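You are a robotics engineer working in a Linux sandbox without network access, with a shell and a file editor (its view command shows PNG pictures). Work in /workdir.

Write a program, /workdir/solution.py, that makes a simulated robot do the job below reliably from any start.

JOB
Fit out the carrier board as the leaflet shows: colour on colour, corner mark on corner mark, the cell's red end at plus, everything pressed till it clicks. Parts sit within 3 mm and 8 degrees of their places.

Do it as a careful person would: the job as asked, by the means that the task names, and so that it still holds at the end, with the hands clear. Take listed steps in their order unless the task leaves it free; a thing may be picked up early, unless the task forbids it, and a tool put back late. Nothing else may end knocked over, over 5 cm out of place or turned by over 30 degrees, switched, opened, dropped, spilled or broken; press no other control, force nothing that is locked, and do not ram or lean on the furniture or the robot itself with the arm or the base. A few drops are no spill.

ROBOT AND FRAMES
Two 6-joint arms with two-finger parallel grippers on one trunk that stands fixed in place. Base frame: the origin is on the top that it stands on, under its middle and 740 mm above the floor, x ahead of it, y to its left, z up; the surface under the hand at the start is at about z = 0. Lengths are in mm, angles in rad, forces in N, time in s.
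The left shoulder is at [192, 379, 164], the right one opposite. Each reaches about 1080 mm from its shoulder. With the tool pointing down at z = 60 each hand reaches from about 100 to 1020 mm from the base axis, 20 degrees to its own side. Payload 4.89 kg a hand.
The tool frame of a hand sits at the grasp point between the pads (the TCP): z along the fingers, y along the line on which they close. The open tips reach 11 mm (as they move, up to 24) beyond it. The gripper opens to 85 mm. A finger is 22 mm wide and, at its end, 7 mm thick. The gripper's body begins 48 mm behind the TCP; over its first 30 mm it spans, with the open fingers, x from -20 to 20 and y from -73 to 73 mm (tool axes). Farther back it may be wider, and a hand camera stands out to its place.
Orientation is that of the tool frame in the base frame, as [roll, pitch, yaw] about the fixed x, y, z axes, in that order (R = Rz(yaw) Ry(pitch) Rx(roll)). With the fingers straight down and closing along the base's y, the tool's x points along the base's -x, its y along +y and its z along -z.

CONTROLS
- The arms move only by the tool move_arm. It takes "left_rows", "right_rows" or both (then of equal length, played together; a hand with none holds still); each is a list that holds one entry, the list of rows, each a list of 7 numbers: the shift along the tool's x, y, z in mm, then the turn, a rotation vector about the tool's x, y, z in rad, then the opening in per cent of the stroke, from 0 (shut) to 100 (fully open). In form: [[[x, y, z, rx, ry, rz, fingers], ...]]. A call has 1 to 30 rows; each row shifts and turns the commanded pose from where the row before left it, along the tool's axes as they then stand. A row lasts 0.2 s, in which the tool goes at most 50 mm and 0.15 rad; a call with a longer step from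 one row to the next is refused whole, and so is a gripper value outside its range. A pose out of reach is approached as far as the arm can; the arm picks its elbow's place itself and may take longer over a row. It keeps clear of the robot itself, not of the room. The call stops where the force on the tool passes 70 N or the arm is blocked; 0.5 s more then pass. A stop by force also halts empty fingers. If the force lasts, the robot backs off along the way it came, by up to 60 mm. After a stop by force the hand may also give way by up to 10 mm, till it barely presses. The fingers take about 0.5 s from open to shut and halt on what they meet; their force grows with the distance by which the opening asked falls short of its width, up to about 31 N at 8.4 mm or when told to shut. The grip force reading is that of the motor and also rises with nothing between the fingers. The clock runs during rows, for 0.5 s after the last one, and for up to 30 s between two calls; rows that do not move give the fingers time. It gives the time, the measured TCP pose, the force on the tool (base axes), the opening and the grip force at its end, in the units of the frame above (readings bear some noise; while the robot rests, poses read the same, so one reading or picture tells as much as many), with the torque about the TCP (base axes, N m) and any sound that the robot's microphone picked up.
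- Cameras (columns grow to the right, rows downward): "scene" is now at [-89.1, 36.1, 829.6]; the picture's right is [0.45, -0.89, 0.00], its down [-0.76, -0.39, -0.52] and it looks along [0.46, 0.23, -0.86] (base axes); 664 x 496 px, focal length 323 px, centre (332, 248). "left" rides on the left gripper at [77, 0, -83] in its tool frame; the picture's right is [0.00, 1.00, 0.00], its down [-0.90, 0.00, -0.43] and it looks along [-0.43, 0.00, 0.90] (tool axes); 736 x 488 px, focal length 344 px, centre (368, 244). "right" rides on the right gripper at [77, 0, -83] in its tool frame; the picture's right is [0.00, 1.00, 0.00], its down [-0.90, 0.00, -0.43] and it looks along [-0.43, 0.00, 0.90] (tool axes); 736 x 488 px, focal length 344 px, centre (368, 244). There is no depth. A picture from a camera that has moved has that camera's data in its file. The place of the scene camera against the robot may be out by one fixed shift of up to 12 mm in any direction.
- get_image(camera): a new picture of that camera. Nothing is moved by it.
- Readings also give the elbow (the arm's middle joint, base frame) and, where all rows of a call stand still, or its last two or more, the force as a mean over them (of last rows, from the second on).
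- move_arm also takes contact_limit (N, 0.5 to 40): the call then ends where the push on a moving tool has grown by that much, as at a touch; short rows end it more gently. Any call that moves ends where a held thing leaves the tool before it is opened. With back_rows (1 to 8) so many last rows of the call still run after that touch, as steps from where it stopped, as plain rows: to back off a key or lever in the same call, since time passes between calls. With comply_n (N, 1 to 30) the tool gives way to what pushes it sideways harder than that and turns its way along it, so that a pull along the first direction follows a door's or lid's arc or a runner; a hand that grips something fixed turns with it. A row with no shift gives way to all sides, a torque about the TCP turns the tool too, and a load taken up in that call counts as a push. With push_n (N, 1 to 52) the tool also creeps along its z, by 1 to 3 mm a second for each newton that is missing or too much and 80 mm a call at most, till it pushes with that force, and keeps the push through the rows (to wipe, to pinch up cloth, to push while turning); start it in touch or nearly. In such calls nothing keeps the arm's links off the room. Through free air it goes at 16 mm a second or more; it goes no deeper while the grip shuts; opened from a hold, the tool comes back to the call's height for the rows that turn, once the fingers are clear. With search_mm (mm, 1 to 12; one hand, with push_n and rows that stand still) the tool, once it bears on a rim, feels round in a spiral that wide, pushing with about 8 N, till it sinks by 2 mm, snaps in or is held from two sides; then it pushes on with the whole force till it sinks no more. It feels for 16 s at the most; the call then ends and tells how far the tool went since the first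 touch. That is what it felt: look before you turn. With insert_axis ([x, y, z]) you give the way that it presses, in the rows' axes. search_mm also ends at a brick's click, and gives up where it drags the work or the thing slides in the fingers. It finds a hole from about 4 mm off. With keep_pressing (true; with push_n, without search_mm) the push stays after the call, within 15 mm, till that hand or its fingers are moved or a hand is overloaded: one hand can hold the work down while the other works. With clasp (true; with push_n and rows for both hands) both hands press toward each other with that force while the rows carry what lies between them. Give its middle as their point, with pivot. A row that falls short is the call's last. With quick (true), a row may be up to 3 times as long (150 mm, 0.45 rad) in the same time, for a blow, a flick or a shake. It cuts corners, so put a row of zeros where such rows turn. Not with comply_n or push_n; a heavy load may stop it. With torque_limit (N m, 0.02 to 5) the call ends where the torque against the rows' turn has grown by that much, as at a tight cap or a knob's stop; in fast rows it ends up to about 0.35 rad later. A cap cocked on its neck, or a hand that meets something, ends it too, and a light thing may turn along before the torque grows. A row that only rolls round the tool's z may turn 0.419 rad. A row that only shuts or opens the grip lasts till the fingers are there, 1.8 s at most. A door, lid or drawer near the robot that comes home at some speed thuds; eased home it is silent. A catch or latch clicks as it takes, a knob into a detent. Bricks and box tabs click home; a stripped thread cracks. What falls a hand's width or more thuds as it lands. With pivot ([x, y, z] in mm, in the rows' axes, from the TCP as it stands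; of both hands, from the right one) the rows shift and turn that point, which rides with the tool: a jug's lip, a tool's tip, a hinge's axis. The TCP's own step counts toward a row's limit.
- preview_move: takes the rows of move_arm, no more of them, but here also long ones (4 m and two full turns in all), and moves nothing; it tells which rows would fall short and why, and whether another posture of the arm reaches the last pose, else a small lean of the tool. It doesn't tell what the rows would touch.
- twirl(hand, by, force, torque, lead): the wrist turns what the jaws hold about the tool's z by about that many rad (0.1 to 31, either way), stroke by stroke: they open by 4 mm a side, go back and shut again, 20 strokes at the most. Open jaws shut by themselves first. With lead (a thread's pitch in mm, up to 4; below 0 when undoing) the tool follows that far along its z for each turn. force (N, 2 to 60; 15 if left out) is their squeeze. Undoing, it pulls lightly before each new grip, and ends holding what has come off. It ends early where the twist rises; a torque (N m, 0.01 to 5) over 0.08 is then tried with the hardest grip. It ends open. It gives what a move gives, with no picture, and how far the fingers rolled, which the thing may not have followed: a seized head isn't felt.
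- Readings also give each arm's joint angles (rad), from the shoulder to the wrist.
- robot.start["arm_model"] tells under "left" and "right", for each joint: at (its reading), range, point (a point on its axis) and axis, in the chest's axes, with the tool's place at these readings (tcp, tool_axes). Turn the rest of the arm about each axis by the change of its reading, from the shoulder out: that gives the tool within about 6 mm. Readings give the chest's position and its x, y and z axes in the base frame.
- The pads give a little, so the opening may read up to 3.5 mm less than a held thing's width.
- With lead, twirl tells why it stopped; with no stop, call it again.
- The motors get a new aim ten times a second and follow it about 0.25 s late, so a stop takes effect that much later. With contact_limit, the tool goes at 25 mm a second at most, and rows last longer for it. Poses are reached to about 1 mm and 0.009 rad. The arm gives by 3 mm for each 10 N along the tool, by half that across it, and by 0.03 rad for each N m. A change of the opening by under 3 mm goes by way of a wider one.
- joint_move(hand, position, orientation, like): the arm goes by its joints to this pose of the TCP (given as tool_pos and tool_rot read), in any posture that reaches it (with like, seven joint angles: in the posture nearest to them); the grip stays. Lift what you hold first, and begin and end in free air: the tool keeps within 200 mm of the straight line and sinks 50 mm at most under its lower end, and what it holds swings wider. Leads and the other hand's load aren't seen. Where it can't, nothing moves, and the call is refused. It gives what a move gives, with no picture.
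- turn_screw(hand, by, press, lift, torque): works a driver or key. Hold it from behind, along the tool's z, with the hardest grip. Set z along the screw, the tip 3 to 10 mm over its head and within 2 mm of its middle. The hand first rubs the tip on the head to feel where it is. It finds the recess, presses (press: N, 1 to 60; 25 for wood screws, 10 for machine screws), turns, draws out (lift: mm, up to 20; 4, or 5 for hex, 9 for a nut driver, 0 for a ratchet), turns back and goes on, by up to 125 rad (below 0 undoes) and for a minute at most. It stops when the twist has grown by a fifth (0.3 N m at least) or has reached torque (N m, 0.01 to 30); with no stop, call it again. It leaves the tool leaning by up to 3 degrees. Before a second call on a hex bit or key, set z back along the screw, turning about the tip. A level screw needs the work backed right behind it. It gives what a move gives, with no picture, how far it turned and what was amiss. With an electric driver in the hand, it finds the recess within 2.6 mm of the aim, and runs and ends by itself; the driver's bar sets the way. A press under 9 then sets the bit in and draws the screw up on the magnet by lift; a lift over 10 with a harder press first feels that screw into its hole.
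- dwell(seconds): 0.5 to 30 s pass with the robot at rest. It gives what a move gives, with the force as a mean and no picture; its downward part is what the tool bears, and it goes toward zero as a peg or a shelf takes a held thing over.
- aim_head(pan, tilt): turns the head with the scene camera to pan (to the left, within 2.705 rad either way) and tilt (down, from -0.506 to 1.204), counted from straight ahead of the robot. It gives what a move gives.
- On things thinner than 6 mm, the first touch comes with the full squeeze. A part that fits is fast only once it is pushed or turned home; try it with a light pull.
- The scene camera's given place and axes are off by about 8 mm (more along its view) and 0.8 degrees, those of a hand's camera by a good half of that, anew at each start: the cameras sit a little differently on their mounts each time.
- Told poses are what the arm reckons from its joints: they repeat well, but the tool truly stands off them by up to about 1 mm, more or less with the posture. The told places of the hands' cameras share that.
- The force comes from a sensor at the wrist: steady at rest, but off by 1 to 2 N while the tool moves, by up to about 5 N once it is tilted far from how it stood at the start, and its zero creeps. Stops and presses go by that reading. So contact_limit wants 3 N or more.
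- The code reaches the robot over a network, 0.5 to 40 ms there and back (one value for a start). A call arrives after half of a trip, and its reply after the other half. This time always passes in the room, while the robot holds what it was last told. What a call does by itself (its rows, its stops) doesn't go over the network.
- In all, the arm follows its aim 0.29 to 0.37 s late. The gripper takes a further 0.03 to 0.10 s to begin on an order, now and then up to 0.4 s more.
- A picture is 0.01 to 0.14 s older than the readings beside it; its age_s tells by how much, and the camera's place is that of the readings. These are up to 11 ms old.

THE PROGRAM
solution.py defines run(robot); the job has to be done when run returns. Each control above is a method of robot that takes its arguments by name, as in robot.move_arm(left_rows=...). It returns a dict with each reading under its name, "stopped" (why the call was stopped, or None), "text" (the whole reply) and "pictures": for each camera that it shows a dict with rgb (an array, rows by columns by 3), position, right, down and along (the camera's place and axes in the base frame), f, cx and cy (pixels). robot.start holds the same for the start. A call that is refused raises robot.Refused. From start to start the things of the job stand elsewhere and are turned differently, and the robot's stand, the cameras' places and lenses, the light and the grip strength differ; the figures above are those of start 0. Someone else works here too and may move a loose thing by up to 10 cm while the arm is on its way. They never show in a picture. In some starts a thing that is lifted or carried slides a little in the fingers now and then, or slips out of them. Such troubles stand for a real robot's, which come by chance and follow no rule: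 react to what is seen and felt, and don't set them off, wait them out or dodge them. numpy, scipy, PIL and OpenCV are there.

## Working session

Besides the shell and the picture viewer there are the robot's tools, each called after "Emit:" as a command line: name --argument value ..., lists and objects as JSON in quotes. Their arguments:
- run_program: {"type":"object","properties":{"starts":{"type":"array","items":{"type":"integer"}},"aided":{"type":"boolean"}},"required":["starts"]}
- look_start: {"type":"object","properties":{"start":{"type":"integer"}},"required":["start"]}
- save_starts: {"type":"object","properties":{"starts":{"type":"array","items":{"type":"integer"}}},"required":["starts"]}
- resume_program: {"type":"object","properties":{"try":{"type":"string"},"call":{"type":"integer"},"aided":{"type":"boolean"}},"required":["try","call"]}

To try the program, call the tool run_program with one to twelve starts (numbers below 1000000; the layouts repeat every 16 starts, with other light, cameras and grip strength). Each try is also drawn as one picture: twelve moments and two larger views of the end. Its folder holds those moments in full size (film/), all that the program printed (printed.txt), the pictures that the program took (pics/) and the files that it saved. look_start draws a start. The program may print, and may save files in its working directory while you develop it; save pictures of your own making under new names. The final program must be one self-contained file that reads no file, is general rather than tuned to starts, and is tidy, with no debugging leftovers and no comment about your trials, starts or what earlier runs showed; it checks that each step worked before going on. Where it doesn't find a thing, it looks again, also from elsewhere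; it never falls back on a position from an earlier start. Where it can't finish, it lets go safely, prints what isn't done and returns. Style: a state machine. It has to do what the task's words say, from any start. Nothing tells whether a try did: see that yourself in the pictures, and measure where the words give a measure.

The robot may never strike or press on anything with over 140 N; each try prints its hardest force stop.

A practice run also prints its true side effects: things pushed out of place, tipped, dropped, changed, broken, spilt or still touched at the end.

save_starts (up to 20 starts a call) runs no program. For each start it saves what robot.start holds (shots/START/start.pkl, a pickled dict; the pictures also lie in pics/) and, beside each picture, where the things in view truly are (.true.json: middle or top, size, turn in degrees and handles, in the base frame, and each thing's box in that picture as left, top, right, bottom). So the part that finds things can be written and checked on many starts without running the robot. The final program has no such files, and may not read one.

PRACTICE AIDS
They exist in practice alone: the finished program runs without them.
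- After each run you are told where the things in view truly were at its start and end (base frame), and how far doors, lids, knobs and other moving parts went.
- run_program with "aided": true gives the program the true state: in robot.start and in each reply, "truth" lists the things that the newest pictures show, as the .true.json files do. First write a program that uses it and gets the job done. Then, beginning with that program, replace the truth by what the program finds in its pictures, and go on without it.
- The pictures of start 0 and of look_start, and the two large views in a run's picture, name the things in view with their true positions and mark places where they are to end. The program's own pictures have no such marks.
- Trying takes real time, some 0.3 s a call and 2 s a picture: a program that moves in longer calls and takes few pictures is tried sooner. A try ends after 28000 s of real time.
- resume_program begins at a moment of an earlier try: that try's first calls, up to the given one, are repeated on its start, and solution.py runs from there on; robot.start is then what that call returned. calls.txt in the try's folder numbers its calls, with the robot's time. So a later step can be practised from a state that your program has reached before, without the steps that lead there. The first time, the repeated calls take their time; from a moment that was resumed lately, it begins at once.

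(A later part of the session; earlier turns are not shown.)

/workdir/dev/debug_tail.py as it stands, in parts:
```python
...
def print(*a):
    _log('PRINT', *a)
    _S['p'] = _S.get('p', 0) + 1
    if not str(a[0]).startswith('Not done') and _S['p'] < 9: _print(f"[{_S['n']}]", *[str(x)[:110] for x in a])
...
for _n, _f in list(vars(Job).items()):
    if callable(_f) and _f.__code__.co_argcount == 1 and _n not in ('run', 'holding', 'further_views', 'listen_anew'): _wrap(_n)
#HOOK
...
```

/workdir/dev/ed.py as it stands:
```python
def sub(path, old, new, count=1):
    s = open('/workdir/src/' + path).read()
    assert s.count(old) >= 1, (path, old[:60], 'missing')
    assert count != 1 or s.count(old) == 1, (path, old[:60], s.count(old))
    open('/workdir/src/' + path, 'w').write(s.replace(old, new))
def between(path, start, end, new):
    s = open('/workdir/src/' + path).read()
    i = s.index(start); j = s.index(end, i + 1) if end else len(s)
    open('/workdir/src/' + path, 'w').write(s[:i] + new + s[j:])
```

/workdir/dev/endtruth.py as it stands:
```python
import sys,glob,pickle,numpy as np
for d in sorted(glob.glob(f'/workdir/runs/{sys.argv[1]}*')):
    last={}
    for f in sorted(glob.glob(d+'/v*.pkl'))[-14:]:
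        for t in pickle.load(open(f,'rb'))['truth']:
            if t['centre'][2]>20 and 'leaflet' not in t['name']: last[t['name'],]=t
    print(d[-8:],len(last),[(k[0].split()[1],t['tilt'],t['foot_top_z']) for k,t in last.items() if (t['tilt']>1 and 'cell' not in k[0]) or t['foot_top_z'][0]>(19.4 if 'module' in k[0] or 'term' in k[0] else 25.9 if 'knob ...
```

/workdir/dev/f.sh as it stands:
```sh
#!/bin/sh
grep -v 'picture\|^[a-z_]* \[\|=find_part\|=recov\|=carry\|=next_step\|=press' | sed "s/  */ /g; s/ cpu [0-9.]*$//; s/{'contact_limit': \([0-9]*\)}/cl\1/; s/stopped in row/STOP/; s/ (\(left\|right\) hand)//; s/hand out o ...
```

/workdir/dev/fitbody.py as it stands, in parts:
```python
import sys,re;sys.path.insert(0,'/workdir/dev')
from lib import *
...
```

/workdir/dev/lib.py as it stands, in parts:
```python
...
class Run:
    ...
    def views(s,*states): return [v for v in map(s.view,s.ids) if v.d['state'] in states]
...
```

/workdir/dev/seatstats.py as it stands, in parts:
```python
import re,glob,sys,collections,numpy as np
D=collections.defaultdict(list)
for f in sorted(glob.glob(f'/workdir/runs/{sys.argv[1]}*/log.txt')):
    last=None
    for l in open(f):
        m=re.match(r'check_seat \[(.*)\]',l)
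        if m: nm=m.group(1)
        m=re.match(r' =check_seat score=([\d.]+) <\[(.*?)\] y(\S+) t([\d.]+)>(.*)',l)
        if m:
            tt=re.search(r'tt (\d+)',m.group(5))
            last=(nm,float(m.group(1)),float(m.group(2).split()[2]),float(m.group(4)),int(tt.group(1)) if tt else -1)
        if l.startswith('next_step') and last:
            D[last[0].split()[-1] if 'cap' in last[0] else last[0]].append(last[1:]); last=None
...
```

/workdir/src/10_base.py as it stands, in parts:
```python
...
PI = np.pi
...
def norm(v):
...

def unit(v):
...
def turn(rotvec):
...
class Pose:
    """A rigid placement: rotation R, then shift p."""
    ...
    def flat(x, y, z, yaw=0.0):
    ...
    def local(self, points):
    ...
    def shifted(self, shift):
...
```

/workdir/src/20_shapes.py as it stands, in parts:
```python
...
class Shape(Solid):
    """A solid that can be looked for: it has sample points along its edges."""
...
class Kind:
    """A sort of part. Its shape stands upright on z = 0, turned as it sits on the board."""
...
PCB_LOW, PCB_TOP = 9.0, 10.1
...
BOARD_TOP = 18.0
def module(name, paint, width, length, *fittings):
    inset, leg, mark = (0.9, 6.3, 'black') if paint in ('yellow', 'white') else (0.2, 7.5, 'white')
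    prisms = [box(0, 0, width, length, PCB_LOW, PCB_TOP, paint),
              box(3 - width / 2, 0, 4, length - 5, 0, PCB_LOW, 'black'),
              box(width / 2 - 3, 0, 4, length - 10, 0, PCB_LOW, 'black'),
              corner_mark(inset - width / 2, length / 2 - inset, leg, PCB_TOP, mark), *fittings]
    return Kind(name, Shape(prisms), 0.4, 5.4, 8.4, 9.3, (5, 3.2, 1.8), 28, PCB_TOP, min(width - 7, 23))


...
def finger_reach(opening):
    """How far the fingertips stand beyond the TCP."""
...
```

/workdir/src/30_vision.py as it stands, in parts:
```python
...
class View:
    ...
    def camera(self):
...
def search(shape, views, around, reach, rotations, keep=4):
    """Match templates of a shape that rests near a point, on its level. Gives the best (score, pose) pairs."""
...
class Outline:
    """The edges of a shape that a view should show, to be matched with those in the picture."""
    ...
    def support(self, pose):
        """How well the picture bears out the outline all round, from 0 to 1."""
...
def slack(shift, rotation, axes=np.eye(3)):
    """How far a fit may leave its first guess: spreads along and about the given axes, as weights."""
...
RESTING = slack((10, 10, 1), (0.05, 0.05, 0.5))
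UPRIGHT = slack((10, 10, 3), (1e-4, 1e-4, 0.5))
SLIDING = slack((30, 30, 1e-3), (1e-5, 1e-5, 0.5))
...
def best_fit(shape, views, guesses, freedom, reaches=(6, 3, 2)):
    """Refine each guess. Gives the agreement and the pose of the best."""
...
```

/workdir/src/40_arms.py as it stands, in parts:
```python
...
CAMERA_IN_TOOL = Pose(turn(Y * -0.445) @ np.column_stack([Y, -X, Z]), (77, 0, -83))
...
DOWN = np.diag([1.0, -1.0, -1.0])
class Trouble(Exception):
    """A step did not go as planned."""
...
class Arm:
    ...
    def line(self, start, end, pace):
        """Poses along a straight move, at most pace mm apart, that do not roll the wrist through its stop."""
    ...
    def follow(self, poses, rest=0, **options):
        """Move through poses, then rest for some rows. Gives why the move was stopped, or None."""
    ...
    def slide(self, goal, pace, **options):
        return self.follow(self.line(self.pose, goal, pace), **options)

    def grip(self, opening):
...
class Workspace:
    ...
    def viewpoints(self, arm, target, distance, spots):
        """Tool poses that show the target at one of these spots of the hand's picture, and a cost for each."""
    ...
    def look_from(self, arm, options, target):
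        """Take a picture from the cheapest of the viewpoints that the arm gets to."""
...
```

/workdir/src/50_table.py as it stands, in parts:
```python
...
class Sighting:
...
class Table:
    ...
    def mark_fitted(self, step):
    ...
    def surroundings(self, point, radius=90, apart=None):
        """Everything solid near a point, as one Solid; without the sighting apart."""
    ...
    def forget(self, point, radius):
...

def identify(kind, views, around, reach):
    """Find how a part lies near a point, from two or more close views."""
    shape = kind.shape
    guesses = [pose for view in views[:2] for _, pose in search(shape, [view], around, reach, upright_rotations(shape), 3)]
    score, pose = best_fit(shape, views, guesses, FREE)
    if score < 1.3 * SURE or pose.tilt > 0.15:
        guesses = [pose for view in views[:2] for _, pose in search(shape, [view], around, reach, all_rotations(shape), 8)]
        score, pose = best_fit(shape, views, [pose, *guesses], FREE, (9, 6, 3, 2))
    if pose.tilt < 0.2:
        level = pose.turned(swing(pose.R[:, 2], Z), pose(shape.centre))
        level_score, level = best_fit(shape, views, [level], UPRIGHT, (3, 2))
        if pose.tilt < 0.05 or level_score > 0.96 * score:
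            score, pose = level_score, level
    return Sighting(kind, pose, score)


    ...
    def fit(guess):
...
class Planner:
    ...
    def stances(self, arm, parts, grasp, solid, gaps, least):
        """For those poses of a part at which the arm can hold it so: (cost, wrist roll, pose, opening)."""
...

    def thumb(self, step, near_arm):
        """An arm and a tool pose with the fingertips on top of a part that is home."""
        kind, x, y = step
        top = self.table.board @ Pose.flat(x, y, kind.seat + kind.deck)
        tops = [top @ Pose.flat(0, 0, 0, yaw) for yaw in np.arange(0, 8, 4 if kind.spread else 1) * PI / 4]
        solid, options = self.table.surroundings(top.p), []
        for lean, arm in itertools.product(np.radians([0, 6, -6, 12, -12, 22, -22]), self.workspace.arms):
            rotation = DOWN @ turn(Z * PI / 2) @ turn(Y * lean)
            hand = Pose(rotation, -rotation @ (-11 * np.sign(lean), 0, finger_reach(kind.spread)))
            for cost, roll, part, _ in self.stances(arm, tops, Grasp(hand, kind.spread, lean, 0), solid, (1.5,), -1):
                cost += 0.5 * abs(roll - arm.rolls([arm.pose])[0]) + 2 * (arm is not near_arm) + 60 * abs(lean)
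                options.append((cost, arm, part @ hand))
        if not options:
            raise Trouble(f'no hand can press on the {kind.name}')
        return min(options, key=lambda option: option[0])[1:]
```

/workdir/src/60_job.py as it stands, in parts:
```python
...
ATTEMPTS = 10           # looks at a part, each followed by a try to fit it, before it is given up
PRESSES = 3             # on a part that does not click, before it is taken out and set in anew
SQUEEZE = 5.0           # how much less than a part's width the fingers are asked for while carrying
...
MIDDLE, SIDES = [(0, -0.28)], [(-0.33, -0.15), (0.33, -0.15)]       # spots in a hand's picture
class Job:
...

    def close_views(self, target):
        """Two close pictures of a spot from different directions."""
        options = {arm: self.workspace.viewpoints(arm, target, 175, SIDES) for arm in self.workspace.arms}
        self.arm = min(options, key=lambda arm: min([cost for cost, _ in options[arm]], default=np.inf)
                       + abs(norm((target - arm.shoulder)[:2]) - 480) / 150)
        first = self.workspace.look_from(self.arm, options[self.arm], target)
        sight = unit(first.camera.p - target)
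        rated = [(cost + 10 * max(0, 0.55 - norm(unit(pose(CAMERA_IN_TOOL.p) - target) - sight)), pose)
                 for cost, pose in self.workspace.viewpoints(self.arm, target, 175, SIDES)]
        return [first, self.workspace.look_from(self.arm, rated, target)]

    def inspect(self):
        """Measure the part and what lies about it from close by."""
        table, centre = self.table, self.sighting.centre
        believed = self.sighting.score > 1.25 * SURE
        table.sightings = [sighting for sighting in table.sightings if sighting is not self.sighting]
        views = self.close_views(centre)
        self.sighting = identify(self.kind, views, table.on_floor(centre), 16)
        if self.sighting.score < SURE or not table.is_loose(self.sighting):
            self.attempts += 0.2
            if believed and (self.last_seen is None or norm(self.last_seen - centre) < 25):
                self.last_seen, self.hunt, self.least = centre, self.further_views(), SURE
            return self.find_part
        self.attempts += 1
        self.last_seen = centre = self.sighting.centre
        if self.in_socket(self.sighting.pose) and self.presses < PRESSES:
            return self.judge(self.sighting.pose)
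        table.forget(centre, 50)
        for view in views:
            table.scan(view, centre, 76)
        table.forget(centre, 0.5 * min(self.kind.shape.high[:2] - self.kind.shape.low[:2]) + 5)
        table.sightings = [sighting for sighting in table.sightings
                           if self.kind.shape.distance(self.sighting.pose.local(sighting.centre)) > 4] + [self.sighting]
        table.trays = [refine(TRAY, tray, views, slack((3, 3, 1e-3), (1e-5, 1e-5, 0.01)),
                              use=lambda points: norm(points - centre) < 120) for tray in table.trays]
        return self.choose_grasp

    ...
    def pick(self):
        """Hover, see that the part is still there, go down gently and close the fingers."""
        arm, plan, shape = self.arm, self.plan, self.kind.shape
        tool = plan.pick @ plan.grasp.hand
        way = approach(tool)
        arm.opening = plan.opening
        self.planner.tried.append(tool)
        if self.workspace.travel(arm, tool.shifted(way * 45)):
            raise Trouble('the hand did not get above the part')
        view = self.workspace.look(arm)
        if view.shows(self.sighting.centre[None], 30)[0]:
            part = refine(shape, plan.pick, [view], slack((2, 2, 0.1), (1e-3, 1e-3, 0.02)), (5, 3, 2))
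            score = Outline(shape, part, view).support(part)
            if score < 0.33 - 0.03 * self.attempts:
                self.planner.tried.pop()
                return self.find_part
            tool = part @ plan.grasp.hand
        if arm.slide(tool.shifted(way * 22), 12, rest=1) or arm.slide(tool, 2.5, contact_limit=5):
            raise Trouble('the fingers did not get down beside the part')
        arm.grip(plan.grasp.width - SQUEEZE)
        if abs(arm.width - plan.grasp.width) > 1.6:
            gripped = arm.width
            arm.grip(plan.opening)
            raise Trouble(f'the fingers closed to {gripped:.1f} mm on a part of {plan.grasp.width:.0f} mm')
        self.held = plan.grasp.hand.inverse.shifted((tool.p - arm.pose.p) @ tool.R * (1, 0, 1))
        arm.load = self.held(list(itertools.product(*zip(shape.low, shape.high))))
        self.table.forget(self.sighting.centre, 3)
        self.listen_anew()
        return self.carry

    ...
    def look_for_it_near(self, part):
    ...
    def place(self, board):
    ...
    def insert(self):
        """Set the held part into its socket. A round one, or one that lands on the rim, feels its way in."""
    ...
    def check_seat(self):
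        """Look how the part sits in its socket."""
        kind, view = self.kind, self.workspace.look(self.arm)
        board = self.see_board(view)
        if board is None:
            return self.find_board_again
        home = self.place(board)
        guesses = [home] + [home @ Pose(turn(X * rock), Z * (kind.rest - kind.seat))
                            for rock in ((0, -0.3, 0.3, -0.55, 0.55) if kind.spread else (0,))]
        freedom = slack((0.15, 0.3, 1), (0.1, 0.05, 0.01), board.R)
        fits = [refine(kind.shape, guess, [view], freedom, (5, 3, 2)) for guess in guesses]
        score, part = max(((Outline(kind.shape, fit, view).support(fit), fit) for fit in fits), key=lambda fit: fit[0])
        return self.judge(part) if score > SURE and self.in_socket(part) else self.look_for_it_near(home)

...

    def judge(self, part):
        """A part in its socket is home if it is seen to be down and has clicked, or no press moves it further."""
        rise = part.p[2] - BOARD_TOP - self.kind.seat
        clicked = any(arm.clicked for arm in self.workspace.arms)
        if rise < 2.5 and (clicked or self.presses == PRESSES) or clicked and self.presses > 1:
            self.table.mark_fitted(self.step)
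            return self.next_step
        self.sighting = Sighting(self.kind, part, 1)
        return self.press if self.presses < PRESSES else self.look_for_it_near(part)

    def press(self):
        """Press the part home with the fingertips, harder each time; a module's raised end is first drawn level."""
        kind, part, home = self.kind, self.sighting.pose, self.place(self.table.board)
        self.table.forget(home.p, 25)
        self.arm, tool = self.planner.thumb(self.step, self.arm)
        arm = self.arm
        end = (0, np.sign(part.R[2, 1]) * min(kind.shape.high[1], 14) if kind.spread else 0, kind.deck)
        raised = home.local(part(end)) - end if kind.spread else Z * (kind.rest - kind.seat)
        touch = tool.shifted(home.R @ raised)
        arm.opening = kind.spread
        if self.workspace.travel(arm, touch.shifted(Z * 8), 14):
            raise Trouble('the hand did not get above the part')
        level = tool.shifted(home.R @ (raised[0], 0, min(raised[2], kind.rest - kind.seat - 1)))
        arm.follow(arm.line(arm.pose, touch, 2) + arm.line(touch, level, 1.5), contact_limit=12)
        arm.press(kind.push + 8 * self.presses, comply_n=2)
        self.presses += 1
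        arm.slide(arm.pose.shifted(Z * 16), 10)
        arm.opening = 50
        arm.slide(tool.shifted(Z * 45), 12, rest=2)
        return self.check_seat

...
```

```bash
cd /workdir && cat > /tmp/e.py <<'EOF'
import sys; sys.path.insert(0,'/workdir/dev')
from ed import *
sub('20_shapes.py','''    return Kind(name, Shape(prisms), 0.4, 5.4, 8.4, 9.3, (5, 3.2, 1.8), 28, PCB_TOP, min(width - 7, 23))''',
'''    spread = np.clip(np.ptp(fittings[0].top[:, 0]) + 2.5, 13, 21)
    return Kind(name, Shape(prisms), 0.4, 5.4, 8.4, 9.3, (5, 3.2, 1.8), 28, PCB_TOP, spread)''')
sub('40_arms.py','''        return self.follow(self.line(self.pose, goal, pace), **options)
''','''        stopped = self.follow(self.line(self.pose, goal, pace), **options)
        if stopped and 'left the tool' in stopped and not len(self.load):   # the fingers came off what they pressed
            stopped = self.follow(self.line(self.pose, goal, pace), **options)
        return stopped
''')
sub('50_table.py','''def identify(kind, views, around, reach):
    """Find how a part lies near a point, from two or more close views."""''','''def identify(kind, views, around, reach):
    """Find how a part lies near a point of the ground, from two close views."""''')
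sub('50_table.py','views[:2]','views',2)
sub('50_table.py','''        level_score, level = best_fit(shape, views, [level], UPRIGHT, (3, 2))
''','''        sight = np.mean([view.camera.p for view in views], 0) - level.p
        if abs(around[2] - level.p[2]) < 7:
            level = level.shifted(sight * (around[2] - level.p[2]) / sight[2])
        level_score, level = best_fit(shape, views, [level], UPRIGHT, (5, 3, 2))
''')
sub('30_vision.py','UPRIGHT = slack((10, 10, 3),','UPRIGHT = slack((10, 10, 0.7),')
between('50_table.py','    def thumb(self','            for cost, roll, part, _ in self.stances(arm, tops','''    def thumb(self, step, near_arm, along):
        """An arm and a tool pose with the fingertips on top of a part that is home, so far along it."""
        kind, x, y = step
        top = self.table.board @ Pose.flat(x, y + along, kind.seat + kind.deck)
        tops = [top @ Pose.flat(0, 0, 0, yaw) for yaw in np.arange(0, 8, 4 if kind.spread else 1) * PI / 4]
        solid, options = self.table.surroundings(top.p), []
        for lean, arm in itertools.product(np.radians([0, 3, -3, 6, -6, 12, -12, 22, -22]), self.workspace.arms):
            rotation = DOWN @ turn(Z * PI / 2) @ turn(Y * lean)
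            hand = Pose(rotation, -rotation @ (-11 * np.sign(lean), 0, finger_reach(kind.spread)))
''')
between('60_job.py','    def close_views(self','    def inspect(self','''    def close_views(self, target):
        """Two close pictures of a spot from different directions, by the hand that is better placed for that."""
        def options(arm, eye=None):
            """Viewpoints; given where the first picture is taken from, those near it cost more."""
            def overlap(pose):
                return 0 if eye is None else 0.55 - norm(unit(pose(CAMERA_IN_TOOL.p) - target) - unit(eye - target))

            return [(cost + extra + 10 * max(0, overlap(pose)), pose)
                    for distance, spots, extra in ((175, SIDES, 0), (175, MIDDLE, 1.5), (230, SIDES + MIDDLE, 2.5))
                    for cost, pose in self.workspace.viewpoints(arm, target, distance, spots)]

        def awkwardness(arm):
            first, pose = min(options(arm), key=lambda option: option[0], default=(np.inf, arm.pose))
            second = min([cost for cost, _ in options(arm, pose(CAMERA_IN_TOOL.p))], default=np.inf)
            return first + second + abs(norm((target - arm.shoulder)[:2]) - 480) / 75

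        for arm in sorted(self.workspace.arms, key=awkwardness):
            self.arm = arm
            try:
                view = self.workspace.look_from(arm, options(arm), target)
                return [view, self.workspace.look_from(arm, options(arm, view.camera.p), target)]
            except Trouble:
                continue
        raise Trouble('neither camera finds a place to look from')

''')
sub('60_job.py','''        if arm.slide(tool.shifted(way * 22), 12, rest=1) or arm.slide(tool, 2.5, contact_limit=5):
''','''        stopped = arm.slide(tool.shifted(way * 22), 12, rest=1) or arm.slide(tool, 2.5, contact_limit=5)
        if stopped or norm(arm.pose.p - tool.p) > 3.5:
''')
sub('60_job.py','''        score, part = max(((Outline(kind.shape, fit, view).support(fit), fit) for fit in fits), key=lambda fit: fit[0])
''','''        scores = [Outline(kind.shape, fit, view).support(fit) for fit in fits]
        scores[0] += 0.15 * self.clicked()
        score, part = max(scores), fits[np.argmax(scores)]
''')
between('60_job.py','    def judge(self','        arm.opening = kind.spread','''    def clicked(self):
        return any(arm.clicked for arm in self.workspace.arms)

    def judge(self, part):
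        """A part is home once it has clicked and is seen to be down and level; after the last press, nearly so."""
        rise, tilt = part.p[2] - BOARD_TOP - self.kind.seat, part.tilt if self.kind.spread else 0
        down = rise < (1.3 if self.kind.spread else 2.2) and tilt < 0.055
        if down and self.clicked() or self.presses == PRESSES and rise < 2.5 and tilt < 0.12:
            self.table.mark_fitted(self.step)
            return self.next_step
        self.sighting = Sighting(self.kind, part, 1)
        return self.press if self.presses < PRESSES else self.look_for_it_near(part)

    def press(self):
        """Press the part home with the fingertips; a module's raised end is first drawn level."""
        kind, part, home = self.kind, self.sighting.pose, self.place(self.table.board)
        self.table.forget(home.p, 25)
        high_end = np.sign(part.R[2, 1]) * min(kind.shape.high[1], 14) if kind.spread else 0
        askew = home.local(part.p)[2] < 3 and abs(part.R[2, 1]) > 0.04
        self.arm, tool = self.planner.thumb(self.step, self.arm, 0.5 * high_end * askew)
        arm, end = self.arm, (0, high_end, kind.deck)
        raised = home.local(part(end)) - end if kind.spread else Z * (kind.rest - kind.seat)
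        touch = tool.shifted(home.R @ raised)
''')
sub('60_job.py','kind.push + 8 * self.presses','kind.push + 5 * self.presses')
sub('60_job.py','PRESSES = 3             # on a part that does not click,','PRESSES = 4             # on a part that does not go home,')
EOF
python /tmp/e.py; sed -i "s/'further_views', 'listen_anew')/'further_views', 'listen_anew', 'clicked')/" dev/debug_tail.py; ./build.sh; grep -h 'cl5\|contact_limit.: 5' runs/021*/log.txt | wc -l;  python - <<'EOF'
# shortfall of the descent in picks
import re,glob,numpy as np
d=[]
for f in glob.glob('/workdir/runs/021*/log.txt'):
    L=open(f).read().split('\n')
    for i,l in enumerate(L):
        if "'contact_limit': 5" in l:
            z=lambda s:float(re.search(r'\[(.*?)\]',s).group(1).split()[2])
            d.append((z(L[i-1])-22-z(l), z(l)-z(L[i+1]) if L[i+1].startswith('   ') else 0))
d=np.array(d);print(np.sort(d[:,0]).round(1)[[0,1,2,3,4,5,90,-1]],np.sort(d[:,1]).round(1)[[0,90,-2,-1]])
EOF
```

```text
2021 solution.py
184
[-17.9  -6.7  -1.1  -1.1  -0.9  -0.9   0.1   1.4] [-0.4  0.   0.8  0.9]
```

Emit:
run_program --starts '[16,17,18,19,21,23,26,30,35,42]' --aided true

```text
start 16: the program ran to its end; ended at 909 s after 581 calls; force stops 0; side effects: none; picture: runs/022_start16/film.png
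truly, at the start (base frame, mm): green carrier board middle [502.0, 318.0, 18.0], turned -135.0 degrees; teal radio module middle [423.0, 443.0, 7.0], turned -24.0 degrees; black processor module middle [780.0, 579.0, 11.0], turned 92.0 degrees; blue display module middle [819.0, 710.0, 7.0], turned -167.0 degrees; purple motion sensor module middle [476.0, 678.0, 6.0], turned -157.0 degrees; red pulse sensor module middle [935.0, 406.0, 6.0], turned -153.0 degrees; white charging module middle [644.0, 591.0, 11.0], turned 45.0 degrees; yellow clock module middle [891.0, 351.0, 7.0], turned 5.0 degrees; grey buzzer module middle [446.0, 541.0, 10.0], turned -162.0 degrees; green terminal block middle [187.0, -59.0, 10.0], turned -123.0 degrees; green terminal block middle [314.0, 41.0, 14.0], turned -71.0 degrees; knurled silver knob middle [23.0, 180.0, 8.0], turned 44.0 degrees; knurled silver knob middle [273.0, -29.0, 12.0], turned 26.0 degrees; red button cap middle [570.0, 199.0, 5.0], turned -73.0 degrees; yellow button cap middle [294.0, 400.0, 5.0], turned -179.0 degrees; blue button cap middle [499.0, 143.0, 5.0], turned -173.0 degrees
truly, at the end (base frame, mm): green carrier board middle [502.0, 318.0, 18.0], turned -135.0 degrees; teal radio module middle [614.0, 357.0, 25.0], turned -135.0 degrees; black processor module middle [574.0, 320.0, 25.0], turned -135.0 degrees; blue display module middle [531.0, 273.0, 25.0], turned -135.0 degrees; purple motion sensor module middle [490.0, 232.0, 24.0], turned -135.0 degrees; red pulse sensor module middle [457.0, 200.0, 25.0], turned -135.0 degrees; white charging module middle [573.0, 397.0, 25.0], turned -136.0 degrees; yellow clock module middle [477.0, 301.0, 25.0], turned -135.0 degrees; orange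 vibration module middle [446.0, 271.0, 25.0], turned -135.0 degrees; grey buzzer module middle [416.0, 241.0, 28.0], turned -135.0 degrees; green terminal block middle [539.0, 443.0, 29.0], turned 45.0 degrees; green terminal block middle [512.0, 416.0, 29.0], turned 45.0 degrees; knurled silver knob middle [454.0, 358.0, 33.0], turned -7.0 degrees; knurled silver knob middle [481.0, 385.0, 33.0], turned 92.0 degrees; red button cap middle [429.0, 333.0, 28.0], turned -8.0 degrees; blue lithium cell middle [525.0, 349.0, 29.0], turned -136.0 degrees
fitted 18 calls 581 sim 909.2 real 1035 cpu 131

start 17: the program ran to its end; ended at 986 s after 581 calls; force stops 0; side effects: none; picture: runs/022_start17/film.png
truly, at the start (base frame, mm): green carrier board middle [382.0, -59.0, 18.0], turned -89.0 degrees; teal radio module middle [575.0, 209.0, 7.0], turned -133.0 degrees; black processor module middle [221.0, 81.0, 7.0], turned -75.0 degrees; blue display module middle [372.0, 422.0, 7.0], turned -111.0 degrees; purple motion sensor module middle [303.0, 300.0, 10.0], turned -124.0 degrees; red pulse sensor module middle [516.0, -64.0, 6.0], turned 74.0 degrees; white charging module middle [202.0, 10.0, 7.0], turned -62.0 degrees; yellow clock module middle [155.0, 210.0, 7.0], turned 116.0 degrees; orange vibration module middle [205.0, 287.0, 7.0], turned 75.0 degrees; grey buzzer module middle [333.0, 145.0, 14.0], turned 36.0 degrees; blue button cap middle [514.0, -205.0, 5.0], turned 163.0 degrees; blue lithium cell middle [555.0, -329.0, 7.0], turned 85.0 degrees; module tray middle [370.0, 230.0, 6.0], turned -90.0 degrees; test board leaflet middle [662.0, -64.0, 133.0], turned -88.0 degrees; knob tray middle [370.0, -370.0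, 6.0], turned -90.0 degrees
truly, at the end (base frame, mm): green carrier board middle [382.0, -59.0, 18.0], turned -89.0 degrees; teal radio module middle [432.0, 48.0, 25.0], turned -89.0 degrees; black processor module middle [431.0, -6.0, 25.0], turned -89.0 degrees; blue display module middle [435.0, -70.0, 25.0], turned -89.0 degrees; purple motion sensor module middle [435.0, -128.0, 24.0], turned -90.0 degrees; red pulse sensor module middle [436.0, -174.0, 25.0], turned -89.0 degrees; white charging module middle [374.0, 47.0, 25.0], turned -89.0 degrees; yellow clock module middle [377.0, -89.0, 25.0], turned -89.0 degrees; orange vibration module middle [377.0, -133.0, 25.0], turned -89.0 degrees; grey buzzer module middle [378.0, -175.0, 28.0], turned -89.0 degrees; green terminal block middle [319.0, 16.0, 29.0], turned 91.0 degrees; knurled silver knob middle [320.0, -28.0, 33.0], turned -161.0 degrees; knurled silver knob middle [320.0, -66.0, 33.0], turned -173.0 degrees; red button cap middle [321.0, -102.0, 28.0], turned -9.0 degrees; yellow button cap middle [321.0, -128.0, 28.0], turned 68.0 degrees; blue button cap middle [322.0, -154.0, 28.0], turned -168.0 degrees
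fitted 18 calls 581 sim 985.5 real 1129 cpu 136

start 18: the program ran to its end; ended at 958 s after 581 calls; force stops 0; side effects: none; picture: runs/022_start18/film.png
truly, at the start (base frame, mm): green carrier board middle [380.0, -66.0, 18.0], turned -98.0 degrees; teal radio module middle [296.0, 293.0, 11.0], turned -177.0 degrees; black processor module middle [278.0, 425.0, 7.0], turned 33.0 degrees; blue display module middle [162.0, 142.0, 7.0], turned 30.0 degrees; purple motion sensor module middle [196.0, -84.0, 6.0], turned -60.0 degrees; red pulse sensor module middle [586.0, 305.0, 6.0], turned -64.0 degrees; white charging module middle [233.0, 7.0, 7.0], turned 75.0 degrees; yellow clock module middle [266.0, 164.0, 11.0], turned 86.0 degrees; orange vibration module middle [85.0, 274.0, 7.0], turned 107.0 degrees; grey buzzer module middle [399.0, 183.0, 14.0], turned -58.0 degrees; green terminal block middle [327.0, -266.0, 14.0], turned 47.0 degrees; knurled silver knob middle [395.0, -268.0, 12.0], turned 144.0 degrees; knurled silver knob middle [340.0, -478.0, 12.0], turned -180.0 degrees; red button cap middle [438.0, -368.0, 9.0], turned -155.0 degrees; blue lithium cell middle [486.0, -279.0, 11.0], turned 68.0 degrees; test board leaflet middle [655.0, -122.0, 133.0], turned -91.0 degrees
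truly, at the end (base frame, mm): green carrier board middle [380.0, -66.0, 18.0], turned -98.0 degrees; teal radio module middle [446.0, 32.0, 25.0], turned -98.0 degrees; black processor module middle [436.0, -22.0, 25.0], turned -98.0 degrees; blue display module middle [430.0, -85.0, 25.0], turned -98.0 degrees; purple motion sensor module middle [422.0, -143.0, 24.0], turned -98.0 degrees; red pulse sensor module middle [416.0, -188.0, 25.0], turned -97.0 degrees; white charging module middle [389.0, 39.0, 25.0], turned -97.0 degrees; yellow clock module middle [370.0, -95.0, 25.0], turned -98.0 degrees; orange vibration module middle [365.0, -139.0, 25.0], turned -98.0 degrees; grey buzzer module middle [359.0, -180.0, 28.0], turned -98.0 degrees; green terminal block middle [329.0, 17.0, 29.0], turned -97.0 degrees; green terminal block middle [334.0, 55.0, 29.0], turned 83.0 degrees; knurled silver knob middle [318.0, -64.0, 33.0], turned 177.0 degrees; knurled silver knob middle [323.0, -26.0, 33.0], turned -105.0 degrees; yellow button cap middle [310.0, -125.0, 28.0], turned 89.0 degrees; blue button cap middle [306.0, -151.0, 28.0], turned 23.0 degrees
fitted 18 calls 581 sim 958.4 real 1104 cpu 137

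start 19: the program ran to its end; ended at 1093 s after 623 calls; force stops 0; side effects: none; picture: runs/022_start19/film.png
truly, at the start (base frame, mm): green carrier board middle [316.0, 529.0, 18.0], turned -144.0 degrees; teal radio module middle [230.0, 798.0, 10.0], turned -11.0 degrees; black processor module middle [274.0, 739.0, 11.0], turned 102.0 degrees; blue display module middle [390.0, 815.0, 11.0], turned 150.0 degrees; purple motion sensor module middle [99.0, 816.0, 6.0], turned 151.0 degrees; red pulse sensor module middle [461.0, 872.0, 10.0], turned 84.0 degrees; white charging module middle [333.0, 1036.0, 7.0], turned -37.0 degrees; yellow clock module middle [484.0, 944.0, 10.0], turned 89.0 degrees; orange vibration module middle [408.0, 1008.0, 7.0], turned -79.0 degrees; grey buzzer module middle [325.0, 883.0, 14.0], turned 30.0 degrees; green terminal block middle [497.0, 228.0, 14.0], turned -115.0 degrees; green terminal block middle [520.0, 281.0, 10.0], turned 97.0 degrees; knurled silver knob middle [123.0, 172.0, 8.0], turned -141.0 degrees; knurled silver knob middle [346.0, 145.0, 12.0], turned 165.0 degrees; red button cap middle [534.0, 403.0, 5.0], turned 17.0 degrees; blue button cap middle [490.0, 162.0, 9.0], turned -73.0 degrees
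truly, at the end (base frame, mm): green carrier board middle [316.0, 529.0, 18.0], turned -144.0 degrees; teal radio module middle [432.0, 550.0, 25.0], turned -144.0 degrees; black processor module middle [387.0, 520.0, 25.0], turned -144.0 degrees; blue display module middle [337.0, 480.0, 25.0], turned -143.0 degrees; purple motion sensor module middle [290.0, 446.0, 24.0], turned -144.0 degrees; white charging module middle [398.0, 597.0, 25.0], turned -143.0 degrees; yellow clock module middle [288.0, 516.0, 25.0], turned -144.0 degrees; orange vibration module middle [253.0, 490.0, 25.0], turned -144.0 degrees; green terminal block middle [340.0, 624.0, 29.0], turned 36.0 degrees; knurled silver knob middle [305.0, 598.0, 33.0], turned -39.0 degrees; knurled silver knob middle [274.0, 575.0, 33.0], turned -108.0 degrees; red button cap middle [245.0, 554.0, 28.0], turned -162.0 degrees; yellow button cap middle [224.0, 539.0, 28.0], turned 74.0 degrees; blue lithium cell middle [343.0, 556.0, 29.0], turned -143.0 degrees; module tray middle [370.0, 830.0, 6.0], turned -90.0 degrees; test board leaflet middle [655.0, 530.0, 133.0], turned -90.0 degrees
fitted 18 calls 623 sim 1092.6 real 1223 cpu 163

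start 21: the program ran to its end; ended at 1113 s after 664 calls; force stops 0; side effects: none; picture: runs/022_start21/film.png
truly, at the start (base frame, mm): green carrier board middle [369.0, -57.0, 18.0], turned -93.0 degrees; teal radio module middle [574.0, 153.0, 7.0], turned 60.0 degrees; black processor module middle [268.0, 268.0, 11.0], turned -15.0 degrees; blue display module middle [300.0, 417.0, 7.0], turned -37.0 degrees; purple motion sensor module middle [457.0, 269.0, 10.0], turned -97.0 degrees; red pulse sensor module middle [463.0, 387.0, 6.0], turned -146.0 degrees; white charging module middle [201.0, 0.0, 7.0], turned -27.0 degrees; yellow clock module middle [559.0, 369.0, 7.0], turned 89.0 degrees; orange vibration module middle [224.0, 364.0, 8.0], turned 67.0 degrees; grey buzzer module middle [391.0, 290.0, 14.0], turned -49.0 degrees; green terminal block middle [461.0, -317.0, 14.0], turned -101.0 degrees; green terminal block middle [374.0, -382.0, 14.0], turned 61.0 degrees; knurled silver knob middle [181.0, -346.0, 8.0], turned 130.0 degrees; knurled silver knob middle [499.0, -97.0, 8.0], turned -171.0 degrees; red button cap middle [377.0, -524.0, 5.0], turned -54.0 degrees; blue lithium cell middle [477.0, -455.0, 11.0], turned -170.0 degrees
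truly, at the end (base frame, mm): green carrier board middle [368.0, -57.0, 18.0], turned -94.0 degrees; teal radio module middle [427.0, 46.0, 25.0], turned -94.0 degrees; black processor module middle [421.0, -8.0, 25.0], turned -93.0 degrees; blue display module middle [420.0, -72.0, 25.0], turned -94.0 degrees; purple motion sensor module middle [416.0, -130.0, 24.0], turned -94.0 degrees; red pulse sensor module middle [413.0, -176.0, 25.0], turned -93.0 degrees; white charging module middle [369.0, 50.0, 25.0], turned -94.0 degrees; yellow clock module middle [361.0, -86.0, 25.0], turned -92.0 degrees; orange vibration module middle [358.0, -130.0, 25.0], turned -93.0 degrees; grey buzzer module middle [356.0, -172.0, 28.0], turned -94.0 degrees; green terminal block middle [311.0, 23.0, 29.0], turned -94.0 degrees; green terminal block middle [313.0, 61.0, 29.0], turned 86.0 degrees; knurled silver knob middle [306.0, -59.0, 33.0], turned 162.0 degrees; knurled silver knob middle [308.0, -21.0, 33.0], turned -152.0 degrees; yellow button cap middle [302.0, -121.0, 28.0], turned 7.0 degrees; blue button cap middle [301.0, -147.0, 28.0], turned 103.0 degrees
[404] pick: the fingers closed to 8.8 mm on a part of 13 mm
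fitted 18 calls 664 sim 1112.6 real 1217 cpu 175

start 23: the program ran to its end; ended at 1119 s after 676 calls; force stops 0; side effects: none; picture: runs/022_start23/film.png
truly, at the start (base frame, mm): green carrier board middle [300.0, 87.0, 18.0], turned 178.0 degrees; teal radio module middle [347.0, 469.0, 8.0], turned 48.0 degrees; blue display module middle [327.0, 322.0, 11.0], turned -14.0 degrees; purple motion sensor module middle [448.0, 331.0, 10.0], turned -38.0 degrees; white charging module middle [306.0, 392.0, 11.0], turned -112.0 degrees; yellow clock module middle [568.0, 350.0, 7.0], turned -4.0 degrees; orange vibration module middle [413.0, 215.0, 11.0], turned 90.0 degrees; grey buzzer module middle [519.0, 200.0, 10.0], turned -47.0 degrees; green terminal block middle [244.0, -176.0, 14.0], turned 148.0 degrees; green terminal block middle [489.0, -106.0, 10.0], turned -34.0 degrees; knurled silver knob middle [178.0, -70.0, 8.0], turned -12.0 degrees; knurled silver knob middle [444.0, -348.0, 12.0], turned 33.0 degrees; blue lithium cell middle [448.0, -221.0, 11.0], turned 11.0 degrees; test board leaflet middle [653.0, 34.0, 133.0], turned -88.0 degrees; module tray middle [370.0, 330.0, 6.0], turned -90.0 degrees; knob tray middle [370.0, -270.0, 6.0], turned -90.0 degrees
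truly, at the end (base frame, mm): green carrier board middle [300.0, 87.0, 18.0], turned 178.0 degrees; teal radio module middle [404.0, 31.0, 25.0], turned 179.0 degrees; black processor module middle [350.0, 35.0, 25.0], turned 177.0 degrees; blue display module middle [286.0, 35.0, 25.0], turned 178.0 degrees; purple motion sensor module middle [228.0, 37.0, 24.0], turned 177.0 degrees; red pulse sensor module middle [182.0, 40.0, 25.0], turned 177.0 degrees; white charging module middle [406.0, 88.0, 25.0], turned 178.0 degrees; yellow clock module middle [270.0, 94.0, 25.0], turned 178.0 degrees; orange vibration module middle [226.0, 96.0, 25.0], turned 179.0 degrees; grey buzzer module middle [184.0, 97.0, 28.0], turned 178.0 degrees; green terminal block middle [416.0, 144.0, 29.0], turned 178.0 degrees; green terminal block middle [378.0, 146.0, 29.0], turned -2.0 degrees; knurled silver knob middle [296.0, 149.0, 33.0], turned -93.0 degrees; knurled silver knob middle [334.0, 148.0, 33.0], turned 94.0 degrees; red button cap middle [260.0, 151.0, 28.0], turned -100.0 degrees; blue lithium cell middle [338.0, 91.0, 29.0], turned 178.0 degrees
[64] The display slipped out of the fingers.
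[445] The knob slipped out of the fingers.
fitted 18 calls 676 sim 1119.4 real 1227 cpu 170

start 26: the program ran to its end; ended at 1107 s after 662 calls; force stops 0; side effects: none; picture: runs/022_start26/film.png
truly, at the start (base frame, mm): green carrier board middle [377.0, -124.0, 18.0], turned -180.0 degrees; teal radio module middle [228.0, 27.0, 7.0], turned -74.0 degrees; black processor module middle [472.0, 310.0, 11.0], turned -170.0 degrees; blue display module middle [387.0, 20.0, 7.0], turned -22.0 degrees; purple motion sensor module middle [244.0, 329.0, 10.0], turned -95.0 degrees; red pulse sensor module middle [154.0, 171.0, 6.0], turned 122.0 degrees; white charging module middle [232.0, 90.0, 7.0], turned -22.0 degrees; yellow clock module middle [626.0, 251.0, 7.0], turned -102.0 degrees; orange vibration module middle [427.0, 178.0, 11.0], turned 29.0 degrees; grey buzzer module middle [294.0, 208.0, 14.0], turned 7.0 degrees; green terminal block middle [534.0, -280.0, 10.0], turned 87.0 degrees; green terminal block middle [390.0, -281.0, 14.0], turned 155.0 degrees; knurled silver knob middle [270.0, -379.0, 12.0], turned 175.0 degrees; blue button cap middle [498.0, -358.0, 9.0], turned -114.0 degrees; blue lithium cell middle [601.0, -340.0, 7.0], turned 7.0 degrees; test board leaflet middle [650.0, -13.0, 133.0], turned -90.0 degrees
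truly, at the end (base frame, mm): green carrier board middle [376.0, -124.0, 18.0], turned -180.0 degrees; teal radio module middle [483.0, -175.0, 25.0], turned -180.0 degrees; black processor module middle [429.0, -174.0, 25.0], turned -179.0 degrees; blue display module middle [365.0, -176.0, 25.0], turned -179.0 degrees; purple motion sensor module middle [307.0, -177.0, 24.0], turned -179.0 degrees; red pulse sensor module middle [261.0, -177.0, 25.0], turned -179.0 degrees; white charging module middle [482.0, -117.0, 25.0], turned 180.0 degrees; yellow clock module middle [346.0, -118.0, 25.0], turned -179.0 degrees; orange vibration module middle [302.0, -118.0, 25.0], turned 180.0 degrees; grey buzzer module middle [260.0, -118.0, 28.0], turned -179.0 degrees; green terminal block middle [452.0, -61.0, 29.0], turned -180.0 degrees; green terminal block middle [490.0, -61.0, 29.0], turned -179.0 degrees; knurled silver knob middle [408.0, -62.0, 33.0], turned -157.0 degrees; knurled silver knob middle [370.0, -62.0, 33.0], turned -161.0 degrees; blue lithium cell middle [414.0, -118.0, 29.0], turned -180.0 degrees; knob tray middle [370.0, -370.0, 6.0], turned -90.0 degrees
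[540] pick: the right arm finds no clear way
[559] pick: the right arm finds no clear way
fitted 18 calls 662 sim 1107.4 real 1246 cpu 193

start 30: the program ran to its end; ended at 1164 s after 634 calls; force stops 0; side effects: none; picture: runs/022_start30/film.png
truly, at the start (base frame, mm): green carrier board middle [287.0, 20.0, 18.0], turned -89.0 degrees; teal radio module middle [367.0, 429.0, 11.0], turned 174.0 degrees; black processor module middle [149.0, 140.0, 7.0], turned 5.0 degrees; blue display module middle [287.0, 391.0, 11.0], turned 52.0 degrees; purple motion sensor module middle [262.0, 241.0, 10.0], turned -118.0 degrees; red pulse sensor module middle [463.0, 264.0, 6.0], turned -51.0 degrees; yellow clock module middle [471.0, 400.0, 7.0], turned -69.0 degrees; orange vibration module middle [90.0, 204.0, 7.0], turned 98.0 degrees; grey buzzer module middle [82.0, 130.0, 10.0], turned 166.0 degrees; green terminal block middle [117.0, -144.0, 10.0], turned 161.0 degrees; knurled silver knob middle [128.0, -49.0, 8.0], turned 132.0 degrees; knurled silver knob middle [390.0, -283.0, 12.0], turned 85.0 degrees; yellow button cap middle [115.0, -239.0, 5.0], turned -12.0 degrees; green button cap middle [158.0, -350.0, 9.0], turned -116.0 degrees; blue lithium cell middle [347.0, -335.0, 11.0], turned 75.0 degrees; test board leaflet middle [542.0, -42.0, 133.0], turned -88.0 degrees
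truly, at the end (base frame, mm): green carrier board middle [287.0, 20.0, 18.0], turned -89.0 degrees; teal radio module middle [337.0, 127.0, 25.0], turned -88.0 degrees; black processor module middle [336.0, 73.0, 25.0], turned -88.0 degrees; blue display module middle [339.0, 9.0, 25.0], turned -90.0 degrees; purple motion sensor module middle [341.0, -49.0, 24.0], turned -89.0 degrees; red pulse sensor module middle [342.0, -95.0, 25.0], turned -89.0 degrees; white charging module middle [279.0, 126.0, 26.0], turned -88.0 degrees; yellow clock module middle [282.0, -10.0, 25.0], turned -89.0 degrees; orange vibration module middle [282.0, -54.0, 25.0], turned -89.0 degrees; grey buzzer module middle [283.0, -96.0, 28.0], turned -89.0 degrees; green terminal block middle [224.0, 95.0, 29.0], turned 91.0 degrees; green terminal block middle [223.0, 133.0, 29.0], turned 92.0 degrees; knurled silver knob middle [224.0, 51.0, 33.0], turned 159.0 degrees; knurled silver knob middle [225.0, 13.0, 33.0], turned 132.0 degrees; red button cap middle [226.0, -23.0, 28.0], turned -124.0 degrees; yellow button cap middle [227.0, -49.0, 28.0], turned 56.0 degrees
fitted 18 calls 634 sim 1163.6 real 1240 cpu 168

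start 35: the program ran to its end; ended at 1493 s after 818 calls; force stops 0; side effects: none; picture: runs/022_start35/film.png
truly, at the start (base frame, mm): green carrier board middle [316.0, 529.0, 18.0], turned -144.0 degrees; teal radio module middle [230.0, 798.0, 10.0], turned -11.0 degrees; black processor module middle [274.0, 739.0, 11.0], turned 102.0 degrees; blue display module middle [390.0, 815.0, 11.0], turned 150.0 degrees; purple motion sensor module middle [99.0, 816.0, 6.0], turned 151.0 degrees; red pulse sensor module middle [461.0, 872.0, 10.0], turned 84.0 degrees; white charging module middle [333.0, 1036.0, 7.0], turned -37.0 degrees; yellow clock module middle [484.0, 944.0, 10.0], turned 89.0 degrees; orange vibration module middle [408.0, 1008.0, 7.0], turned -79.0 degrees; grey buzzer module middle [325.0, 883.0, 14.0], turned 30.0 degrees; green terminal block middle [497.0, 228.0, 14.0], turned -115.0 degrees; green terminal block middle [520.0, 281.0, 10.0], turned 97.0 degrees; knurled silver knob middle [123.0, 172.0, 8.0], turned -141.0 degrees; knurled silver knob middle [346.0, 145.0, 12.0], turned 165.0 degrees; red button cap middle [534.0, 403.0, 5.0], turned 17.0 degrees; blue button cap middle [490.0, 162.0, 9.0], turned -73.0 degrees
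truly, at the end (base frame, mm): green carrier board middle [316.0, 529.0, 18.0], turned -144.0 degrees; teal radio module middle [432.0, 550.0, 25.0], turned -143.0 degrees; black processor module middle [387.0, 520.0, 25.0], turned -143.0 degrees; blue display module middle [337.0, 480.0, 25.0], turned -144.0 degrees; purple motion sensor module middle [290.0, 446.0, 24.0], turned -144.0 degrees; white charging module middle [398.0, 597.0, 25.0], turned -144.0 degrees; yellow clock module middle [288.0, 516.0, 25.0], turned -145.0 degrees; green terminal block middle [497.0, 228.0, 14.0], turned -115.0 degrees; green terminal block middle [341.0, 624.0, 29.0], turned -144.0 degrees; knurled silver knob middle [305.0, 598.0, 33.0], turned -36.0 degrees; knurled silver knob middle [274.0, 575.0, 33.0], turned -98.0 degrees; red button cap middle [245.0, 554.0, 28.0], turned -178.0 degrees; yellow button cap middle [225.0, 539.0, 28.0], turned 73.0 degrees; blue lithium cell middle [343.0, 556.0, 29.0], turned -144.0 degrees; module tray middle [370.0, 830.0, 6.0], turned -90.0 degrees; test board leaflet middle [655.0, 530.0, 133.0], turned -90.0 degrees
[590] The terminal block is given up.
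fitted 17 calls 818 sim 1492.5 real 1467 cpu 226

start 42: the program ran to its end; ended at 1276 s after 706 calls; force stops 0; side effects: none; picture: runs/022_start42/film.png
truly, at the start (base frame, mm): green carrier board middle [377.0, -124.0, 18.0], turned -180.0 degrees; teal radio module middle [228.0, 27.0, 7.0], turned -74.0 degrees; black processor module middle [472.0, 310.0, 11.0], turned -170.0 degrees; blue display module middle [387.0, 21.0, 7.0], turned -22.0 degrees; purple motion sensor module middle [244.0, 329.0, 10.0], turned -95.0 degrees; red pulse sensor module middle [154.0, 171.0, 6.0], turned 122.0 degrees; white charging module middle [232.0, 91.0, 7.0], turned -22.0 degrees; yellow clock module middle [626.0, 251.0, 7.0], turned -102.0 degrees; orange vibration module middle [427.0, 178.0, 11.0], turned 29.0 degrees; grey buzzer module middle [294.0, 208.0, 14.0], turned 7.0 degrees; green terminal block middle [534.0, -280.0, 10.0], turned 87.0 degrees; green terminal block middle [390.0, -281.0, 14.0], turned 155.0 degrees; knurled silver knob middle [270.0, -379.0, 12.0], turned 175.0 degrees; blue button cap middle [498.0, -358.0, 9.0], turned -114.0 degrees; blue lithium cell middle [601.0, -340.0, 7.0], turned 7.0 degrees; test board leaflet middle [650.0, -13.0, 133.0], turned -90.0 degrees
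truly, at the end (base frame, mm): green carrier board middle [376.0, -124.0, 18.0], turned -180.0 degrees; teal radio module middle [483.0, -175.0, 25.0], turned 180.0 degrees; black processor module middle [429.0, -173.0, 25.0], turned -180.0 degrees; blue display module middle [365.0, -176.0, 25.0], turned -180.0 degrees; purple motion sensor module middle [307.0, -177.0, 24.0], turned -179.0 degrees; red pulse sensor module middle [261.0, -176.0, 25.0], turned -180.0 degrees; white charging module middle [482.0, -117.0, 25.0], turned -180.0 degrees; yellow clock module middle [346.0, -118.0, 25.0], turned -179.0 degrees; orange vibration module middle [302.0, -118.0, 25.0], turned -179.0 degrees; grey buzzer module middle [260.0, -119.0, 28.0], turned -179.0 degrees; green terminal block middle [452.0, -61.0, 29.0], turned -180.0 degrees; green terminal block middle [490.0, -61.0, 29.0], turned -179.0 degrees; knurled silver knob middle [408.0, -62.0, 33.0], turned -156.0 degrees; knurled silver knob middle [370.0, -62.0, 33.0], turned -162.0 degrees; blue button cap middle [282.0, -63.0, 28.0], turned -110.0 degrees; blue lithium cell middle [414.0, -118.0, 29.0], turned -179.0 degrees
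[99] The processor slipped out of the fingers.
[218] pick: the fingers closed to 16.5 mm on a part of 22 mm
fitted 18 calls 706 sim 1276.4 real 1359 cpu 221
```

```bash
cd /workdir; cp solution.py dev/good_022.py; python dev/endtruth.py 022 | grep -v '\[\]$'; python dev/seatstats.py 022; awk '/^next_step \[terminal/{c++} c==1' runs/022_start35/log.txt | grep '^ =\(inspect\|pick\|choose\|align\|insert\|check\)\|PRINT' | dev/f.sh 150 | head -24
```

```text
_start18 14 [('buzzer', 2, [19.0, 38.0])]
_start23 16 [('lithium', 2, [28.0, 43.0])]
_start26 15 [('lithium', 2, [28.0, 43.0])]
_start35 15 [('buzzer', 2, [18.0, 38.0])]
_start42 15 [('lithium', 1, [28.0, 43.0])]
display         n10 score>=0.95 z [17.  17.7 18.8 19.1] tilt [0.8 1.  1. ] true [0. 0. 0.]
processor       n10 score>=0.74 z [17.  17.8 18.3 18.5] tilt [0.6 1.1 1.3] true [0. 0. 1.]
radio           n10 score>=0.95 z [17.2 17.7 18.4 18.4] tilt [0.9 1.4 1.4] true [0. 0. 1.]
pulse sensor    n10 score>=0.90 z [17.1 17.9 18.4 18.5] tilt [1.  1.3 2.8] true [0. 0. 0.]
motion sensor   n10 score>=0.95 z [17.3 18.1 18.5 18.7] tilt [0.9 1.5 1.8] true [0. 0. 1.]
buzzer          n10 score>=0.97 z [17.2 17.9 18.4 18.6] tilt [1.1 2.7 4.1] true [1. 2. 2.]
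motor           n10 score>=0.86 z [17.5 18.2 18.5 18.5] tilt [1.  1.4 1.7] true [0. 0. 1.]
clock           n10 score>=0.90 z [17.8 18.4 18.7 18.7] tilt [1.3 1.5 2.6] true [0. 0. 0.]
charger         n10 score>=0.92 z [17.6 18.3 18.7 19.1] tilt [1.6 2.3 2.7] true [0. 0. 1.]
terminal block  n19 score>=0.73 z [17.9 18.4 19.1 19.2] tilt [0.7 1.6 1.7] true [0. 0. 0.]
knob            n20 score>=0.64 z [24.7 25.2 25.7 25.9] tilt [2.2 3.7 5.1] true [0. 0. 0.]
cap             n40 score>=0.53 z [21.4 21.9 22.4 22.4] tilt [1.4 3.5 4.6] true [0. 0. 0.]
cell            n10 score>=0.91 z [21.7 22.4 22.4 22.7] tilt [0.7 3.3 3.4] true [-1.  5. 10.]
 =inspect terminal block:0.78<[415.4 190.3 3.7] y59.3 t0.0> ERR [-0.6 0.3 -0.3] yaw -0.7 tt 0
 =choose_grasp left direct cost 0.2 w21.0 open 29.0 lean 0 [ 0. 0. -4.] <[-76. -62. 0.6] y0.0 t0.0>
 =pick score=0.84 <[415.5 190.5 3.7] y59.5 t0.0> ERR [-0.5 0.5 -0.3] yaw -0.5 tt 0
 =align score=0.81 slid=0 <[340.8 624.9 48.5] y-143.6 t1.1> ERR [-0.3 0. -0.6] yaw -0.6 tt 0 moved [-0.7 -0.1 -0.7] [-0. 1.2 -0. ] home <[340.7 624.3 
 =insert short=0.47
 =check_seat score=0.82 <[340.3 624.7 19.4] y-143.7 t1.2> ERR [ 0.4 0.5 -0.7] yaw 0.3 tt 0
 =check_seat score=0.83 <[340.8 624.2 18. ] y-143.8 t1.4> ERR [-0.4 0.4 -1.1] yaw 0.2 tt 0
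```

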